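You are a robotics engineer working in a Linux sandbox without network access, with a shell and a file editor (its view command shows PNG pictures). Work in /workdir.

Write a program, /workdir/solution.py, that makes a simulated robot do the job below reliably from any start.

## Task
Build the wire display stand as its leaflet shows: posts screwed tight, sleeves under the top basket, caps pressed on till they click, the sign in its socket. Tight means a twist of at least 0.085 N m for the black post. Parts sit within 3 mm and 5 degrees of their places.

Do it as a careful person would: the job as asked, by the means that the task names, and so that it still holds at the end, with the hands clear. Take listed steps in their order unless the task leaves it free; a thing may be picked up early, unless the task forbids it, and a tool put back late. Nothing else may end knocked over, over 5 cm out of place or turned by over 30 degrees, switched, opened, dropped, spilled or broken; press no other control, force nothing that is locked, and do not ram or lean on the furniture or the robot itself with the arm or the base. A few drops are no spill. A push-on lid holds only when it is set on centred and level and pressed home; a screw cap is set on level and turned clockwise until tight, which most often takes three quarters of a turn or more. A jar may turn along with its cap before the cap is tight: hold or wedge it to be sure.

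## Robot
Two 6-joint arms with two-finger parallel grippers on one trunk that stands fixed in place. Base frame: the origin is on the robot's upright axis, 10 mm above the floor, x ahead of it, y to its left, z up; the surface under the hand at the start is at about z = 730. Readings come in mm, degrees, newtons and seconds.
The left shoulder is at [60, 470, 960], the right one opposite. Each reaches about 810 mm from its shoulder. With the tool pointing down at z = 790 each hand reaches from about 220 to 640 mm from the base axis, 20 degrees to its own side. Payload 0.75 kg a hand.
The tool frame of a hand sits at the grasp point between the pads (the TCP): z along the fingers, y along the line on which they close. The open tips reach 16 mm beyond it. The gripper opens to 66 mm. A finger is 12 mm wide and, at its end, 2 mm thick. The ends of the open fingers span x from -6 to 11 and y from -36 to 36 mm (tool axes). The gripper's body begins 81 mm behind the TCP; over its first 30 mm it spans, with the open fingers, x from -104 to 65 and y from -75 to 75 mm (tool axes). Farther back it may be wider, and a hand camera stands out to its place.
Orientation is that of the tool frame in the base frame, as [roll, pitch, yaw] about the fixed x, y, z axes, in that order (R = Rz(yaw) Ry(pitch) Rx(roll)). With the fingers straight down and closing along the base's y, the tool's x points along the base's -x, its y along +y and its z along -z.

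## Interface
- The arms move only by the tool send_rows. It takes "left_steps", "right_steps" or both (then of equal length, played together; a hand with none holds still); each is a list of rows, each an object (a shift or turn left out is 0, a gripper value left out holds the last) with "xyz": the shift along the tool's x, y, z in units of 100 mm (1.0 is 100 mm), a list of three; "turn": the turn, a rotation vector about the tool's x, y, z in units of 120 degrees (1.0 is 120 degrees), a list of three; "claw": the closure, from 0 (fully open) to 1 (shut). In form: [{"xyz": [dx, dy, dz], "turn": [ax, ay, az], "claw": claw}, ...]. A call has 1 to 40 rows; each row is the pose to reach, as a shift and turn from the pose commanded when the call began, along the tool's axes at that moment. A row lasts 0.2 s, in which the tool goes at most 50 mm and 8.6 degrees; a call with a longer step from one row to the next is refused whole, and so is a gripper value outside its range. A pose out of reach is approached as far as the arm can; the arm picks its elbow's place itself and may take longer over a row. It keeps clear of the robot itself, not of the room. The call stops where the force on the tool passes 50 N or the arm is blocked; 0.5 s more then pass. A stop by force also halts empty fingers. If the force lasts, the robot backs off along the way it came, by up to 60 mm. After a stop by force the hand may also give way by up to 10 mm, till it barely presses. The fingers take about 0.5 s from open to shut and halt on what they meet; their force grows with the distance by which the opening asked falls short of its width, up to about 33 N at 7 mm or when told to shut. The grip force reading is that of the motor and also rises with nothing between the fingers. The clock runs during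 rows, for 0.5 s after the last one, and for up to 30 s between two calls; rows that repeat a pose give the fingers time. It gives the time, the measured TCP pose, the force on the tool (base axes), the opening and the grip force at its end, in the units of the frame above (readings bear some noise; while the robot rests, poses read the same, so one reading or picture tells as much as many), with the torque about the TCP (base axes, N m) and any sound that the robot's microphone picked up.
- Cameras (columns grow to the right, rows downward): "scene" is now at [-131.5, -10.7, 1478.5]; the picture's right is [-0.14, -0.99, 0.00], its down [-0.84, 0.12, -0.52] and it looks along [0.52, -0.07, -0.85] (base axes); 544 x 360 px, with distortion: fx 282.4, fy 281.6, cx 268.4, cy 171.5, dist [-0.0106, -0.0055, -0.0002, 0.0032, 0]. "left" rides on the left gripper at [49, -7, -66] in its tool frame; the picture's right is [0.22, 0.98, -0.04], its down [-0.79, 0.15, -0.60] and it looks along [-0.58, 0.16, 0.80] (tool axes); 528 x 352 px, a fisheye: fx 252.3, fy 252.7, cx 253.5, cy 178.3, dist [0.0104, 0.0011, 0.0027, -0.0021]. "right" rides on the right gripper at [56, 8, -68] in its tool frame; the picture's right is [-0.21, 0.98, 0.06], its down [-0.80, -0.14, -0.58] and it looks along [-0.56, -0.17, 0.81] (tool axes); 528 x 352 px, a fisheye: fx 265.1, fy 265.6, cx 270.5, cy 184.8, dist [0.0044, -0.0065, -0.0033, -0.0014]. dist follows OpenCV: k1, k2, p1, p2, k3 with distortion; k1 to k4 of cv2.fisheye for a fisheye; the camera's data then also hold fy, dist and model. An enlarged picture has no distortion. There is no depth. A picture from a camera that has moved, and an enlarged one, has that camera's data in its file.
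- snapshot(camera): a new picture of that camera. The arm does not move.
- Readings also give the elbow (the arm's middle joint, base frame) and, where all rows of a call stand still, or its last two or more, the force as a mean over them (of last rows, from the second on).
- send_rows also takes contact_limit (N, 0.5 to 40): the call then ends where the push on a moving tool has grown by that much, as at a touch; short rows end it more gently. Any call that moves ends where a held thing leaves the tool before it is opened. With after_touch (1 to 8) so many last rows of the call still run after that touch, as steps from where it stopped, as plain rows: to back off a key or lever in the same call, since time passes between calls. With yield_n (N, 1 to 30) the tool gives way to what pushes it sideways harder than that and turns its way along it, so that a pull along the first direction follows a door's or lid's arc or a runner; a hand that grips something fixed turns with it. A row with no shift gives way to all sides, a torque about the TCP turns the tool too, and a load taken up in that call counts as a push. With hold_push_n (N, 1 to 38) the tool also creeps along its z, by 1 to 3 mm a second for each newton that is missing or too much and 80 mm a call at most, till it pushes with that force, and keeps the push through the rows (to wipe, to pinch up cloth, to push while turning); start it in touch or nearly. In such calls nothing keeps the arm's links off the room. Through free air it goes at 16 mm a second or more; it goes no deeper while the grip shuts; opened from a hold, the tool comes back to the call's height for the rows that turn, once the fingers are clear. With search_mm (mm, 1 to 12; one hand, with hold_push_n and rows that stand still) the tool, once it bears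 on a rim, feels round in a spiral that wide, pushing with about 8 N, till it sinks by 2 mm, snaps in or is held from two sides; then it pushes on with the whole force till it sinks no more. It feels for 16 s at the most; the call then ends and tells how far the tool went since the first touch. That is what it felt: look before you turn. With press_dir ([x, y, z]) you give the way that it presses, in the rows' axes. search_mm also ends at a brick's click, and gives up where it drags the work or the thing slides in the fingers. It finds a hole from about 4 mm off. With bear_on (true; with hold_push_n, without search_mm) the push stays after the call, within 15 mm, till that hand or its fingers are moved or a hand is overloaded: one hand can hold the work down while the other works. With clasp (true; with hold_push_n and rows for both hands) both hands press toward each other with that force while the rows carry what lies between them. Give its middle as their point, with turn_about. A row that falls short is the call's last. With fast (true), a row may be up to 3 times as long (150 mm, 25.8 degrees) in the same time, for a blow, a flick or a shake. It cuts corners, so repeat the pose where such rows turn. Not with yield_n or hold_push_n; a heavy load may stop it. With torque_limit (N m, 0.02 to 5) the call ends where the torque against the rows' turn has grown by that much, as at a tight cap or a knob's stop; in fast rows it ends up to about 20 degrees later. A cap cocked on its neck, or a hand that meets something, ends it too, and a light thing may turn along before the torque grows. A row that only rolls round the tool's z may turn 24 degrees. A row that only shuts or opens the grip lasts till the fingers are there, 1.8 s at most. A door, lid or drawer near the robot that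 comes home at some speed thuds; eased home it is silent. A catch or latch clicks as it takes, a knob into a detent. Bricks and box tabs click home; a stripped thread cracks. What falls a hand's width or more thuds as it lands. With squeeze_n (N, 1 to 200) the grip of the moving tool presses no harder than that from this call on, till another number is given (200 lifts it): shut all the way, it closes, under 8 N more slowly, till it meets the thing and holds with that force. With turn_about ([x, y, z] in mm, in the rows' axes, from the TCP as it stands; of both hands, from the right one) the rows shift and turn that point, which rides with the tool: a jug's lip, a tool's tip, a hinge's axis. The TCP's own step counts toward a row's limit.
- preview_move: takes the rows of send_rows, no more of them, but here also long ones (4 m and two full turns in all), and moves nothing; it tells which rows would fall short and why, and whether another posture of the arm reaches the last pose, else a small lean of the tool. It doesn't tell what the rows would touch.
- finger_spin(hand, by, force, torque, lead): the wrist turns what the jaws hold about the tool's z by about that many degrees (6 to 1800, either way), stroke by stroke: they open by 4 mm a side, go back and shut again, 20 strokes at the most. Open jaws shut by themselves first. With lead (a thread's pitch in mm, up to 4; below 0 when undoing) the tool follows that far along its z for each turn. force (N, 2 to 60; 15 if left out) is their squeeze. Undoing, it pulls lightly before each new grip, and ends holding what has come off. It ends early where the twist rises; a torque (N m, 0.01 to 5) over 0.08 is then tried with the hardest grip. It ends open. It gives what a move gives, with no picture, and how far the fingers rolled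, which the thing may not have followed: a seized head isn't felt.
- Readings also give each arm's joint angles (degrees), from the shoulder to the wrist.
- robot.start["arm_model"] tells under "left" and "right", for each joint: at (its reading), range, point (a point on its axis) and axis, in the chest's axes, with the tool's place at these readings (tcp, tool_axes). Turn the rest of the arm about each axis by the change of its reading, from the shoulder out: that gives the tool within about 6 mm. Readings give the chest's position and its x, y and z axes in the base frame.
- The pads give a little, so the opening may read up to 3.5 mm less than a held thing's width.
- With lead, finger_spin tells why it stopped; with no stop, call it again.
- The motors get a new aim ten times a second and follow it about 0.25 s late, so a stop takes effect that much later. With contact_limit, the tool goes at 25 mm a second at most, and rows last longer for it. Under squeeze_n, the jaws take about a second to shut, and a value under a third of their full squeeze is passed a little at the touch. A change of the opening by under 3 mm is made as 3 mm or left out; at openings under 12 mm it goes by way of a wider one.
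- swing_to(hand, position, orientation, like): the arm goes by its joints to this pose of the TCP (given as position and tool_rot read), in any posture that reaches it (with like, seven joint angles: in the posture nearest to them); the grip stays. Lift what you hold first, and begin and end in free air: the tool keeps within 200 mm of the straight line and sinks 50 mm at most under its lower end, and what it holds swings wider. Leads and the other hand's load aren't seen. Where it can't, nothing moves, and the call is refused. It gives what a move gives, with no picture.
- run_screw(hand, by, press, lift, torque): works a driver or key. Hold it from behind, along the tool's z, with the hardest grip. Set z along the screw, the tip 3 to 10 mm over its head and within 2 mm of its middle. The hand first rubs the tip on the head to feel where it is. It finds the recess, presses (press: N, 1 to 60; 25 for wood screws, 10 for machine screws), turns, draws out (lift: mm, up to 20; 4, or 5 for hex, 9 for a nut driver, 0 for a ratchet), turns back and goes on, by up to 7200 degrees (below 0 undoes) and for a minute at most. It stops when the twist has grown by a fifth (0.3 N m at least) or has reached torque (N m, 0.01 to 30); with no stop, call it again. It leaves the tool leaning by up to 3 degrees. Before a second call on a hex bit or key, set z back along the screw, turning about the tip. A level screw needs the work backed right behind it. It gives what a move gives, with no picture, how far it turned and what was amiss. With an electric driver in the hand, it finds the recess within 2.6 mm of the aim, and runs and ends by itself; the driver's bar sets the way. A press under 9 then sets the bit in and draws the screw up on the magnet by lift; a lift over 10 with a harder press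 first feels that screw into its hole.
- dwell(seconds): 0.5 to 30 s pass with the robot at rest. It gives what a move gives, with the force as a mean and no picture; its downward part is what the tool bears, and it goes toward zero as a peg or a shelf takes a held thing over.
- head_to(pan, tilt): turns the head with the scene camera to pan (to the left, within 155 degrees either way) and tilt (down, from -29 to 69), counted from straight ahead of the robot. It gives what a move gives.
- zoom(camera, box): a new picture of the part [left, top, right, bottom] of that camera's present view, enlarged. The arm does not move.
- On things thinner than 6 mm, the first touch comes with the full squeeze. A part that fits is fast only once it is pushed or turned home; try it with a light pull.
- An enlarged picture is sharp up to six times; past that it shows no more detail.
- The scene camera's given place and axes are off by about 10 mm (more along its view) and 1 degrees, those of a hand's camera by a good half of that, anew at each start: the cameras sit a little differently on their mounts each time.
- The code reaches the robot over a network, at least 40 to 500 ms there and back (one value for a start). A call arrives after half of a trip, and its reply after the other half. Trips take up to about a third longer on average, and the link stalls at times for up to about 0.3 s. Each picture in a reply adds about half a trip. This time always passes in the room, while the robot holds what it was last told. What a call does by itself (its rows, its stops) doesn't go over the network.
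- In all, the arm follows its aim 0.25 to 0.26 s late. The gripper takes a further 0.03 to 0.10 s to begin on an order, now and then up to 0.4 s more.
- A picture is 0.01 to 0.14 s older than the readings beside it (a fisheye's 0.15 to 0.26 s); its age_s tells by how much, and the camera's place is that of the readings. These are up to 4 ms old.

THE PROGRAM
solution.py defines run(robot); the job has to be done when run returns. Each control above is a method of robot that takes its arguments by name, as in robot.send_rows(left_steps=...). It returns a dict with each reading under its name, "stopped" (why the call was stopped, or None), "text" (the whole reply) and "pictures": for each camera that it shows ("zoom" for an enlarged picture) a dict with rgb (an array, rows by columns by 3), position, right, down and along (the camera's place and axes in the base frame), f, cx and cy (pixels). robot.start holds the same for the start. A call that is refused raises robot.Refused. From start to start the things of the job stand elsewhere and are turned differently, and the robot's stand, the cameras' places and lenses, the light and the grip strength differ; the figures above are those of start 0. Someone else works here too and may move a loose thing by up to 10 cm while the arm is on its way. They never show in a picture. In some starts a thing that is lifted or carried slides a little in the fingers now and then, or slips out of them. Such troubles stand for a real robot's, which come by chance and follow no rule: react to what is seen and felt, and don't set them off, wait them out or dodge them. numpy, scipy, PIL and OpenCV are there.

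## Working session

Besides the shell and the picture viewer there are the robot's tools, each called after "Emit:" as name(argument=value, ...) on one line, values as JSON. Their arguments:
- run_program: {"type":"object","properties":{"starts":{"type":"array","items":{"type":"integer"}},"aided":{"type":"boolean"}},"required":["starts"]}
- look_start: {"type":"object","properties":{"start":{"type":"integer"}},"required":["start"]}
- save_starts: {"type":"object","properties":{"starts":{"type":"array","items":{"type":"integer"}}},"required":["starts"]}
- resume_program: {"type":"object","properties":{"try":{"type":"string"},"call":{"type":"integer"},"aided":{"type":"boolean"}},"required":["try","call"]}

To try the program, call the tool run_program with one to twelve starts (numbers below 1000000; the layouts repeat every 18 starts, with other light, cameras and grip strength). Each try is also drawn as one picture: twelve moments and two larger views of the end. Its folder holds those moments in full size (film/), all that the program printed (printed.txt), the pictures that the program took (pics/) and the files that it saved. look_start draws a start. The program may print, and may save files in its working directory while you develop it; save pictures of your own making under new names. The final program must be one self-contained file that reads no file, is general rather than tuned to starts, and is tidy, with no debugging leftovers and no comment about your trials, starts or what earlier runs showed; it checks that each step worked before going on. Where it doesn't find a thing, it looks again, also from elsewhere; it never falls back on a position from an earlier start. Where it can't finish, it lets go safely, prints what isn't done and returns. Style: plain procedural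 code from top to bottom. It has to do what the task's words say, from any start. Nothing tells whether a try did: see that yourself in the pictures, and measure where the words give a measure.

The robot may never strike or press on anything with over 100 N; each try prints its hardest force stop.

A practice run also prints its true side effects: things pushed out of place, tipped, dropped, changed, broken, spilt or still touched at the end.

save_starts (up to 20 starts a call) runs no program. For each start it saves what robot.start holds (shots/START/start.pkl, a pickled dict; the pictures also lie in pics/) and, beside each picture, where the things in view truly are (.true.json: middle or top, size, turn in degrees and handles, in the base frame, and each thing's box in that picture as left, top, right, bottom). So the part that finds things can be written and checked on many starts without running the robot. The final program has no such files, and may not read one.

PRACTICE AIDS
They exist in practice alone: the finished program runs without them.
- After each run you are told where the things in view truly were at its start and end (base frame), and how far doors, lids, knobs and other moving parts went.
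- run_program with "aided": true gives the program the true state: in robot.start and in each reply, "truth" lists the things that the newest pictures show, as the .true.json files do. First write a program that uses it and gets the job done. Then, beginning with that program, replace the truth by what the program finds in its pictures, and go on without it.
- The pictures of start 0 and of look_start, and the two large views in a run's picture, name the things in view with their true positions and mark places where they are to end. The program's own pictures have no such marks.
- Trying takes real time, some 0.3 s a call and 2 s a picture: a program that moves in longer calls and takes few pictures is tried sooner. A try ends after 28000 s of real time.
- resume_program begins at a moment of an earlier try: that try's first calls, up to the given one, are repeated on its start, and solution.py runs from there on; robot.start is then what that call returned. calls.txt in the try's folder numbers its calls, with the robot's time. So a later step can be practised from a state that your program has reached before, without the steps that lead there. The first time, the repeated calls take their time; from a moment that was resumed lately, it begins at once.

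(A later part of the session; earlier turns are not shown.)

View /workdir/tmp/s.png

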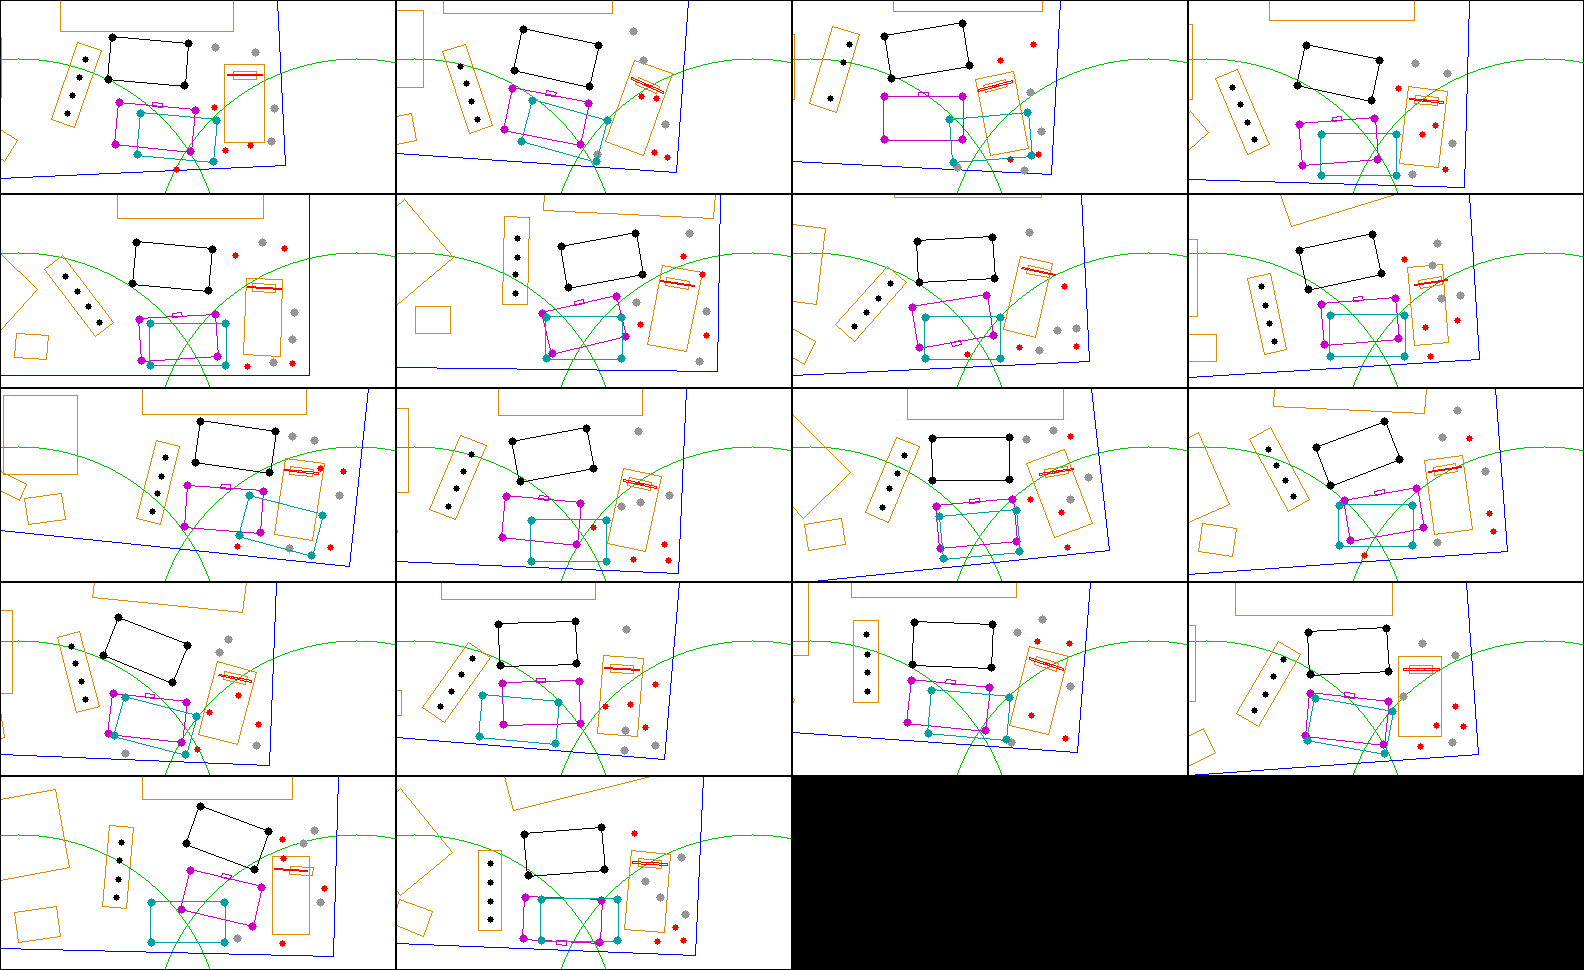

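```bash
cd /workdir && ls -la . src exp tmp && cat build.sh
```

```text
.:
total 140
drwxr-xr-x 10 agent agent  4096 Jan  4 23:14 .
drwxr-xr-x 22 root  root   4096 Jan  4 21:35 ..
-rwxr-xr-x  1 agent agent   330 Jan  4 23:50 build.sh
-rw-r--r--  1 agent agent   939 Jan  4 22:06 devtools.py
drwxr-xr-x  2 agent agent  4096 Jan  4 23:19 exp
drwxr-xr-x  2 agent agent  4096 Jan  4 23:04 old
drwxr-xr-x  2 agent agent  4096 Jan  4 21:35 pics
drwxr-xr-x 43 agent agent  4096 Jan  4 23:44 runs
-rw-r--r--  1 agent agent   704 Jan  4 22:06 sheet.py
drwxr-xr-x 40 agent agent  4096 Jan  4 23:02 shots
-rw-r--r--  1 agent agent 75770 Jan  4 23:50 solution.py
drwxr-xr-x  2 agent agent  4096 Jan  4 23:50 src
drwxr-xr-x  3 agent agent  4096 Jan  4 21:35 start0
drwxr-xr-x  2 agent agent  4096 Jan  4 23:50 tmp
-rw-r--r--  1 agent agent   954 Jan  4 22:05 tools_log.py

exp:
total 64
drwxr-xr-x  2 agent agent 4096 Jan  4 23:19 .
drwxr-xr-x 10 agent agent 4096 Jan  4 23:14 ..
-rw-r--r--  1 agent agent 2002 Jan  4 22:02 e1.py
-rw-r--r--  1 agent agent  575 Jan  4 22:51 e10.py
-rw-r--r--  1 agent agent  559 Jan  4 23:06 e11.py
-rw-r--r--  1 agent agent  176 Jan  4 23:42 e12.py
-rw-r--r--  1 agent agent  966 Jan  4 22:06 e2.py
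-rw-r--r--  1 agent agent 1677 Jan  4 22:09 e3.py
-rw-r--r--  1 agent agent 1522 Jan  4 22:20 e4.py
-rw-r--r--  1 agent agent 1437 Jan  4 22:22 e5.py
-rw-r--r--  1 agent agent 1680 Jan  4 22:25 e6.py
-rw-r--r--  1 agent agent 1858 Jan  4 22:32 e7.py
-rw-r--r--  1 agent agent 1193 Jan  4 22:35 e8.py
-rw-r--r--  1 agent agent 1520 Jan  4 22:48 e9.py
-rw-r--r--  1 agent agent 2167 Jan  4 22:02 m0.py
-rw-r--r--  1 agent agent 1943 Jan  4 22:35 m1.py

src:
total 104
drwxr-xr-x  2 agent agent  4096 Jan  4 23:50 .
drwxr-xr-x 10 agent agent  4096 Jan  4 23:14 ..
-rw-r--r--  1 agent agent 11791 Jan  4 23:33 calib.py
-rw-r--r--  1 agent agent  2648 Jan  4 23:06 devlog.py
-rw-r--r--  1 agent agent  6391 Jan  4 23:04 kin.py
-rw-r--r--  1 agent agent  8552 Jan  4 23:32 motion.py
-rw-r--r--  1 agent agent  6288 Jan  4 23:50 plan.py
-rw-r--r--  1 agent agent  4055 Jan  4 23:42 shapes.py
-rw-r--r--  1 agent agent  5613 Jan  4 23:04 space.py
-rw-r--r--  1 agent agent   821 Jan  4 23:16 start.py
-rw-r--r--  1 agent agent  9045 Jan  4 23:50 survey.py
-rw-r--r--  1 agent agent 17440 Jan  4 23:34 vis.py
-rw-r--r--  1 agent agent  2950 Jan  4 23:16 world.py

tmp:
total 62088
drwxr-xr-x  2 agent agent     4096 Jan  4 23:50 .
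drwxr-xr-x 10 agent agent     4096 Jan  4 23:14 ..
-rw-r--r--  1 agent agent      776 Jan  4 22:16 P.pkl
-rw-r--r--  1 agent agent  2404651 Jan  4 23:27 S1.pkl
-rw-r--r--  1 agent agent  3839867 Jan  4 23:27 S2.pkl
-rw-r--r--  1 agent agent     1076 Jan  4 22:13 a.py
-rw-r--r--  1 agent agent     2053 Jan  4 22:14 b.py
-rw-r--r--  1 agent agent     1537 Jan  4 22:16 c.py
-rw-r--r--  1 agent agent     1052 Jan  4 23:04 cmd_.py
-rw-r--r--  1 agent agent      951 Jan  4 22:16 d.py
-rw-r--r--  1 agent agent      683 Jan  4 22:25 d2.py
-rw-r--r--  1 agent agent      457 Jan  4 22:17 e.py
-rw-r--r--  1 agent agent     2930 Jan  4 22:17 f.py
-rw-r--r--  1 agent agent     1408 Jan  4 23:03 fing.py
-rw-r--r--  1 agent agent  7669920 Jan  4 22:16 fits0.pkl
-rw-r--r--  1 agent agent  7669971 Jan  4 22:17 fits1.pkl
-rw-r--r--  1 agent agent     1527 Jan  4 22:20 g.py
-rw-r--r--  1 agent agent     1478 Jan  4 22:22 h.py
-rw-r--r--  1 agent agent      450 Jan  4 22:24 i.py
-rw-r--r--  1 agent agent 32796711 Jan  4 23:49 jobs.pkl
-rw-r--r--  1 agent agent      716 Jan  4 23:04 k.py
-rw-r--r--  1 agent agent    72946 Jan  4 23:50 lib.py
-rw-r--r--  1 agent agent     1803 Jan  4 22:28 maps.py
-rw-r--r--  1 agent agent      863 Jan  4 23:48 mkjobs.py
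-rw-r--r--  1 agent agent     2835 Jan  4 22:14 model0.py
-rw-r--r--  1 agent agent     3635 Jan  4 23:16 off.py
-rw-r--r--  1 agent agent    56957 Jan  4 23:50 s.png
-rw-r--r--  1 agent agent  2961723 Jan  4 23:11 s1.png
-rw-r--r--  1 agent agent  3093527 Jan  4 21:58 sheet0.png
-rw-r--r--  1 agent agent  2879427 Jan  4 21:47 sheet1.png
-rw-r--r--  1 agent agent      889 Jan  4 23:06 t1.py
-rw-r--r--  1 agent agent      302 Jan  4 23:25 t2.py
-rw-r--r--  1 agent agent      112 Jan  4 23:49 t3.py
-rw-r--r--  1 agent agent     1096 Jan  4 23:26 t4.py
-rw-r--r--  1 agent agent      388 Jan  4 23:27 t5.py
-rw-r--r--  1 agent agent     2612 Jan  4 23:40 t6.py
-rw-r--r--  1 agent agent     1170 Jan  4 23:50 t7.py
#!/bin/bash
# usage: build.sh main-file   (dev build)
cd /workdir; : > tmp/lib.py
for f in kin motion shapes space world vis calib survey plan skills steps start; do [ -f src/$f.py ] && cat src/$f.py >> tmp/lib.py; done
cat tmp/lib.py "$@" src/devlog.py > solution.py; python -c "import ast;ast.parse(open('solution.py').read())"
```

```bash
cd /workdir && cat src/kin.py src/motion.py
```

```text
"""Builds the wire display stand with two arms and their hand cameras.

Lengths are in mm and angles in degrees. A pose is a 4 x 4 matrix; most functions also take stacks of them.
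"""
import cv2
import numpy as np
from scipy import ndimage
from scipy.sparse.csgraph import dijkstra
from scipy.spatial.transform import Rotation


class Trouble(Exception):
    """A step that could not be done."""


# ---------------------------------------------------------------- poses

UP = np.array([0.0, 0.0, 1.0])
ORIGIN = np.zeros(3)


def rot_about(axis, deg):
    i, j = (axis + 1) % 3, (axis + 2) % 3
    out = np.zeros(np.shape(deg) + (3, 3))
    out[..., axis, axis] = 1.0
    out[..., i, i] = out[..., j, j] = np.cos(np.radians(deg))
    out[..., j, i] = np.sin(np.radians(deg))
    out[..., i, j] = -out[..., j, i]
    return out


def rot_x(deg):
    return rot_about(0, deg)


def rot_y(deg):
    return rot_about(1, deg)


def rot_z(deg):
    return rot_about(2, deg)


def rot_of(vector):
    return Rotation.from_rotvec(vector, degrees=True).as_matrix()


def vector_of(rot):
    return Rotation.from_matrix(rot).as_rotvec(degrees=True)


def pose(rot, position=ORIGIN):
    out = np.zeros(np.broadcast_shapes(np.shape(rot)[:-2], np.shape(position)[:-1]) + (4, 4))
    out[..., :3, :3] = rot
    out[..., :3, 3] = position
    out[..., 3, 3] = 1.0
    return out


def shift(position):
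    return pose(np.eye(3), position)


def inverse(frame):
    back = np.swapaxes(frame[..., :3, :3], -1, -2)
    return pose(back, -(back @ frame[..., :3, 3:])[..., 0])


def apply(frame, points):
    points = np.asarray(points, float)
    turned = points @ np.swapaxes(frame[..., :3, :3], -1, -2)
    return turned + (frame[..., :3, 3] if points.ndim == 1 or frame.ndim == 2 else frame[..., None, :3, 3])


def length(v):
    return np.linalg.norm(v, axis=-1)


def unit(v):
    return np.asarray(v, float) / np.maximum(length(v), 1e-12)[..., None]


def wrap(deg, period=360.0):
    return (deg + period / 2) % period - period / 2


def angle_of(y, x):
    return np.degrees(np.arctan2(y, x))


def yaw_of(frame):
    return angle_of(frame[..., 1, 0], frame[..., 0, 0])


def tilt_of(frame):
    return angle_of(length(frame[..., :2, 2]), frame[..., 2, 2])


def grid(*axes):
    return np.stack(np.meshgrid(*axes, indexing="ij"), -1).reshape(-1, len(axes)).astype(float)


def pose_gap(goal, frame, point=ORIGIN):
    """The shift of a point that rides on a frame, and the turn, that lead from the frame to the goal."""
    return np.append(apply(goal, point) - apply(frame, point), vector_of(goal[:3, :3] @ frame[:3, :3].T))


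# ---------------------------------------------------------------- the arms' build

HANDS = ("left", "right")
OTHER = {"left": "right", "right": "left"}
SIDE = {"left": -1.0, "right": 1.0}
SHOULDER = {"left": np.array([60.0, 470.0, 960.0]), "right": np.array([60.0, -470.0, 960.0])}
UPPER_ARM = np.array([59.55, 0.0, 300.0])
FOREARM = 300.0
HAND_LENGTH = 199.7
JOINT_LOW = np.array([-168.0, -98.0, 22.0, -165.0, -96.0, -165.0])
JOINT_HIGH = np.array([168.0, 66.0, 170.0, 165.0, 118.0, 165.0])
TOOL_IN_LINK = rot_y(90.0)
FULL_OPENING = 66.0


def chain(hand, q):
    """Tool pose, a point on each joint's axis, and the axes, for joint angles q."""
    s = SIDE[hand]
    waist = rot_z(s * q[..., 0])
    elbow = SHOULDER[hand] + waist @ rot_y(q[..., 1]) @ UPPER_ARM
    fore = waist @ rot_y(q[..., 1] + q[..., 2] - 90.0)
    wrist = elbow + FOREARM * fore[..., 0]
    rolled = fore @ rot_x(s * q[..., 3])
    link = rolled @ rot_y(q[..., 4]) @ rot_x(s * q[..., 5])
    shoulder = np.broadcast_to(SHOULDER[hand], elbow.shape)
    points = np.stack([shoulder, shoulder, elbow, wrist, wrist, wrist], -2)
    axes = np.stack([s * waist[..., 2], waist[..., 1], waist[..., 1],
                     s * fore[..., 0], rolled[..., 1], s * link[..., 0]], -2)
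    return pose(link @ TOOL_IN_LINK, wrist + HAND_LENGTH * link[..., 0]), points, axes


def forward(hand, q):
    return chain(hand, q)[0]


def jacobian(hand, q, point=ORIGIN):
    """Tool pose, and the shift of a point on the tool and its turn for one degree of each joint."""
    tool, points, axes = chain(hand, q)
    return tool, np.vstack([np.radians(np.cross(axes, apply(tool, point) - points)).T, axes.T])


def joints_for(hand, tool):
    """Joint angles for a tool pose, with the forearm rolled least; NaN where it is out of reach."""
    s = SIDE[hand]
    wrist = tool[..., :3, 3] - HAND_LENGTH * tool[..., :3, 2] - SHOULDER[hand]
    upper, span, crook = length(UPPER_ARM), length(wrist), angle_of(UPPER_ARM[0], UPPER_ARM[2])
    raised = np.arccos(np.clip((upper ** 2 + span ** 2 - FOREARM ** 2) / (2 * upper * span), -1, 1))
    bent = np.arccos(np.clip((span ** 2 - upper ** 2 - FOREARM ** 2) / (2 * upper * FOREARM), -1, 1))
    yaw = angle_of(wrist[..., 1], wrist[..., 0])
    q1 = angle_of(length(wrist[..., :2]), wrist[..., 2]) - np.degrees(raised) - crook
    q2 = np.degrees(bent) + crook
    link = rot_y(90.0 - q1 - q2) @ rot_z(-yaw) @ tool[..., :3, :3] @ TOOL_IN_LINK.T
    q3 = wrap(angle_of(link[..., 1, 0], -link[..., 2, 0]), 180.0)
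    link = rot_x(-q3) @ link
    q4 = angle_of(-link[..., 2, 0], link[..., 0, 0])
    q5 = angle_of(-link[..., 1, 2], link[..., 1, 1])
    q = np.stack([s * yaw, q1, q2, s * q3, q4, s * q5], -1)
    return np.where(np.all((q >= JOINT_LOW) & (q <= JOINT_HIGH), -1, keepdims=True), q, np.nan)


def solve_near(hand, goal, q, point=ORIGIN):
    """Joint angles close to q that bring a point of the tool to its place at the goal pose."""
    weight = np.array([1, 1, 1, 3, 3, 3.0])
    start = q
    for _ in range(12):
        tool, slopes = jacobian(hand, q, point)
        step = np.linalg.lstsq(np.vstack([slopes * weight[:, None], 0.15 * np.eye(6)]),
                               np.append(pose_gap(goal, tool, point) * weight, 0.15 * (start - q)), rcond=None)[0]
        q = np.clip(q + step / max(1.0, np.abs(step).max() / 15), JOINT_LOW - 2, JOINT_HIGH + 2)
        if np.abs(step).max() < 0.005:
            break
    return q


def tool_rot(heading, tilt, roll=0.0):
    """Tool axes: fingers tilted from straight down toward the heading, then rolled about themselves."""
    return rot_z(heading) @ rot_y(180.0 - tilt) @ rot_z(roll)


def bearing(hand, point):
    return angle_of(point[..., 1] - SHOULDER[hand][1], point[..., 0] - SHOULDER[hand][0])


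# ---------------------------------------------------------------- reading and moving the arms

def gravity_torques(hand, q):
    tool, points, axes = chain(hand, q)
    masses = ((0.8, 0.35 * points[1] + 0.65 * points[2], 2), (0.75, (points[2] + points[3]) / 2, 3),
              (0.8, apply(tool, [-15.0, 0.0, -115.0]), 6))
    return sum(-9.81e-3 * kg * np.cross(axes, centre - points)[:, 2] * (np.arange(6) < joints)
               for kg, centre, joints in masses)


def note_readings(job, reply):
    """Keep both arms' readings; the pose reading sharpens the coarser joint readings."""
    for hand in HANDS:
        arm = job[hand]
        read = pose(Rotation.from_euler("xyz", reply[hand + "_tool_rot"], degrees=True).as_matrix(),
                    reply[hand + "_position"])
        q = np.delete(np.array(reply[hand + "_joint angles"], float), 2)
        tool, slopes = jacobian(hand, q)
        weight = np.array([1, 1, 1, 2, 2, 2.0])
        q += np.linalg.lstsq(np.vstack([slopes * weight[:, None], 2 * np.eye(6)]),
                             np.append(pose_gap(read, tool) * weight, np.zeros(6)), rcond=None)[0]
        arm["way"] = np.clip(arm["way"] + (q - arm.get("q", q)) / 0.25, -1, 1)
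        arm.update(q=q, read=read, width=reply[hand + "_width"], gravity=gravity_torques(hand, q),
                   force=np.array(reply[hand + "_wrist_force"]), torque=np.array(reply[hand + "_ft_torque"]))
    job["still"] = False
    return reply


def rest(job):
    """Let the arms come to rest, so that readings and pictures agree."""
    if not job["still"]:
        note_readings(job, job["robot"].dwell(seconds=0.5))
        job["still"] = True


def joint_errors(errors, gravity, way):
    """By how much the joints truly differ from their readings: offset, give under load, and play."""
    return errors[:6] + errors[6:12] * gravity + errors[12:18] * way


def true_joints(job, hand):
    arm = job[hand]
    return arm["q"] + joint_errors(arm["errors"], arm["gravity"], arm["way"])


def true_tool(job, hand):
    return forward(hand, true_joints(job, hand))


def command_for(job, hand, q, way):
    """The command that leaves the soft joints truly at q when they arrive going this way (0: staying)."""
    arm, gravity = job[hand], gravity_torques(hand, q)
    sag = np.array([0, 0.146, 0.13, 0.75, 0.42, 0]) * gravity + arm["sag"]
    friction = np.array([0.11, 0.33 + 0.08 * abs(gravity[1]), 0.45, 0.12, 0.22, 0.22]) + arm["friction"]
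    return q - joint_errors(arm["errors"], gravity, np.where(way, way, arm["way"])) - sag + way * friction


def swing_to_command(job, hand, command):
    goal = forward(hand, command)
    reply = note_readings(job, job["robot"].swing_to(
        hand=hand, position=goal[:3, 3].tolist(), like=np.insert(command, 2, 0.0).tolist(),
        orientation=Rotation.from_matrix(goal[:3, :3]).as_euler("xyz", degrees=True).tolist()))
    job[hand]["aim"] = command_for(job, hand, true_joints(job, hand), np.zeros(6)) if reply["stopped"] else command
    return reply


def play(job, hand, commands, opening=None, **options):
    """Send joint commands as rows. Tells whether all of them were played."""
    arm = job[hand]
    filled, last = [], arm["aim"]
    for q in commands:
        gap = pose_gap(forward(hand, q), forward(hand, last))
        turn_limit = 23.0 if np.array_equal(q[:5], arm["aim"][:5]) and np.array_equal(q[:5], last[:5]) else 7.5
        count = int(max(1, np.ceil(length(gap[:3]) / 42), np.ceil(length(gap[3:]) / turn_limit),
                        np.ceil(np.abs(q - last).max() / 23)))
        filled += list(np.linspace(last, q, count + 1)[1:])
        last = q
    for first in range(0, len(filled), 40):
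        batch = np.array(filled[first:first + 40])
        rows = [{"xyz": (step[:3, 3] / 100).tolist(), "turn": (vector_of(step[:3, :3]) / 120).tolist()}
                for step in inverse(forward(hand, arm["aim"])) @ forward(hand, batch)]
        if opening is not None:
            rows[0]["claw"] = float(np.clip(1 - opening / FULL_OPENING, 0, 1))
        reply = note_readings(job, job["robot"].send_rows(**{hand + "_steps": rows}, **options))
        arm.update(aim=batch[-1], told=reply["text"])
        if reply["stopped"]:
            note(job, "stop", reply["stopped"])  #dev
            arm["aim"] = command_for(job, hand, true_joints(job, hand), np.zeros(6))
            return False
    return True


def follow(job, hand, path, learn=True, **options):
    """Lead the true joints along a path, allowing for sag and friction, and learn from where they end."""
    arm = job[hand]
    last, commands = true_joints(job, hand), []
    for q in path:
        way = np.sign(q - last) * (np.abs(q - last) > 0.02)
        commands.append(command_for(job, hand, q, way))
        last = q
    done = play(job, hand, commands, **options)
    if done and learn:
        miss = np.clip(true_joints(job, hand) - last, -0.8, 0.8) * [1, 1, 1, abs(last[4]) > 25, 1, 0]
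        arm["sag"] = np.clip(arm["sag"] + 0.35 * miss, -1.5, 1.5)
        arm["friction"] = np.clip(arm["friction"] - 0.15 * miss * way, -0.1, 0.3)
    return done


def straight_joints(hand, q, goal, step, point=ORIGIN):
    """Joint angles along the straight way from q to the goal pose."""
    first = forward(hand, q)
    gap = pose_gap(goal, first)
    path = [q]
    for share in np.linspace(0, 1, int(max(length(gap[:3]) / step, length(gap[3:]) / 4.0)) + 2)[1:]:
        between = pose(rot_of(gap[3:] * share) @ first[:3, :3], first[:3, 3] + gap[:3] * share)
        path.append(solve_near(hand, between, path[-1], point))
    return path[1:]


def glide(job, hand, goal, step=10.0, point=ORIGIN, **options):
    """Move the true tool along a straight line, step mm a row."""
    return follow(job, hand, straight_joints(hand, true_joints(job, hand), goal, step, point), **options)


def nudge(job, hand, wanted, point=ORIGIN, learn=True):
    """Shift a point of the tool a little, by as few joints as will do it, since each joint that moves adds its error."""
    q = true_joints(job, hand)
    slopes = jacobian(hand, q, point)[1][:3]
    weight = np.array([1.0, 1.0, 0.3])
    choices = []
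    for used in grid(*[(0, 1)] * 3, (0,), (0, 1), (0,)):
        step = np.linalg.lstsq(np.vstack([slopes * used * weight[:, None], 0.4 * np.eye(6)]),
                               np.append(wanted * weight, np.zeros(6)), rcond=None)[0]
        cost = length((slopes @ step - wanted) * weight) ** 2 + used @ [0.12, 0.1, 0.2, 0, 0.2, 0] + 0.4 * step @ step
        choices.append((cost, step))
    return follow(job, hand, [q + min(choices, key=lambda choice: choice[0])[1]], learn)


def settle(job, hand, goal, point=ORIGIN, within=0.8, height=1.5, tries=5):
    """Creep till a point of the tool stands where the goal pose puts it. Returns what is still missing."""
    for attempt in range(tries + 1):
        gap = pose_gap(goal, true_tool(job, hand), point)
        aligned = length(gap[3:]) < 1.2 or attempt > 1
        if attempt == tries or (length(gap[:2]) < within and abs(gap[2]) < height and aligned):
            return gap[:3]
        if aligned and length(gap[:3]) < 6:
            nudge(job, hand, gap[:3], point)
        else:
            glide(job, hand, goal, 6.0, point)


def swing(job, hand, q, halvings=3):
    """Go by the joints to the true angles q."""
    start = true_joints(job, hand)
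    job[hand]["sag"] *= 0.5
    try:
        reply = swing_to_command(job, hand, command_for(job, hand, q, np.sign(np.round(q - start))))
    except job["robot"].Refused as refusal:
        if not halvings:
            raise Trouble("the %s arm cannot swing: %s" % (hand, refusal))
        swing(job, hand, (start + q) / 2, halvings - 1)
        swing(job, hand, q, halvings - 1)
        return
    if reply["stopped"]:
        raise Trouble("the %s arm was stopped on its way: %s" % (hand, reply["stopped"]))


def travel(job, hand, goal):
    """Bring an arm to true joint angles by a clear way; slowly, if it carries the basket."""
    load = job[hand]["load"]
    for q in route(job, hand, goal):
        if load and load["kind"] == "basket":
            start = true_joints(job, hand)
            if not follow(job, hand, np.linspace(start, q, 3 + int(np.abs((q - start) / [2, 2, 2, 5, 4, 6]).max()))[1:]):
                raise Trouble("the %s arm was stopped on its way" % hand)
        swing(job, hand, q)
    rest(job)


def set_grip(job, hand, opening, squeeze=200):
    play(job, hand, [job[hand]["aim"]], opening, squeeze_n=squeeze)
    return job[hand]["width"]
```

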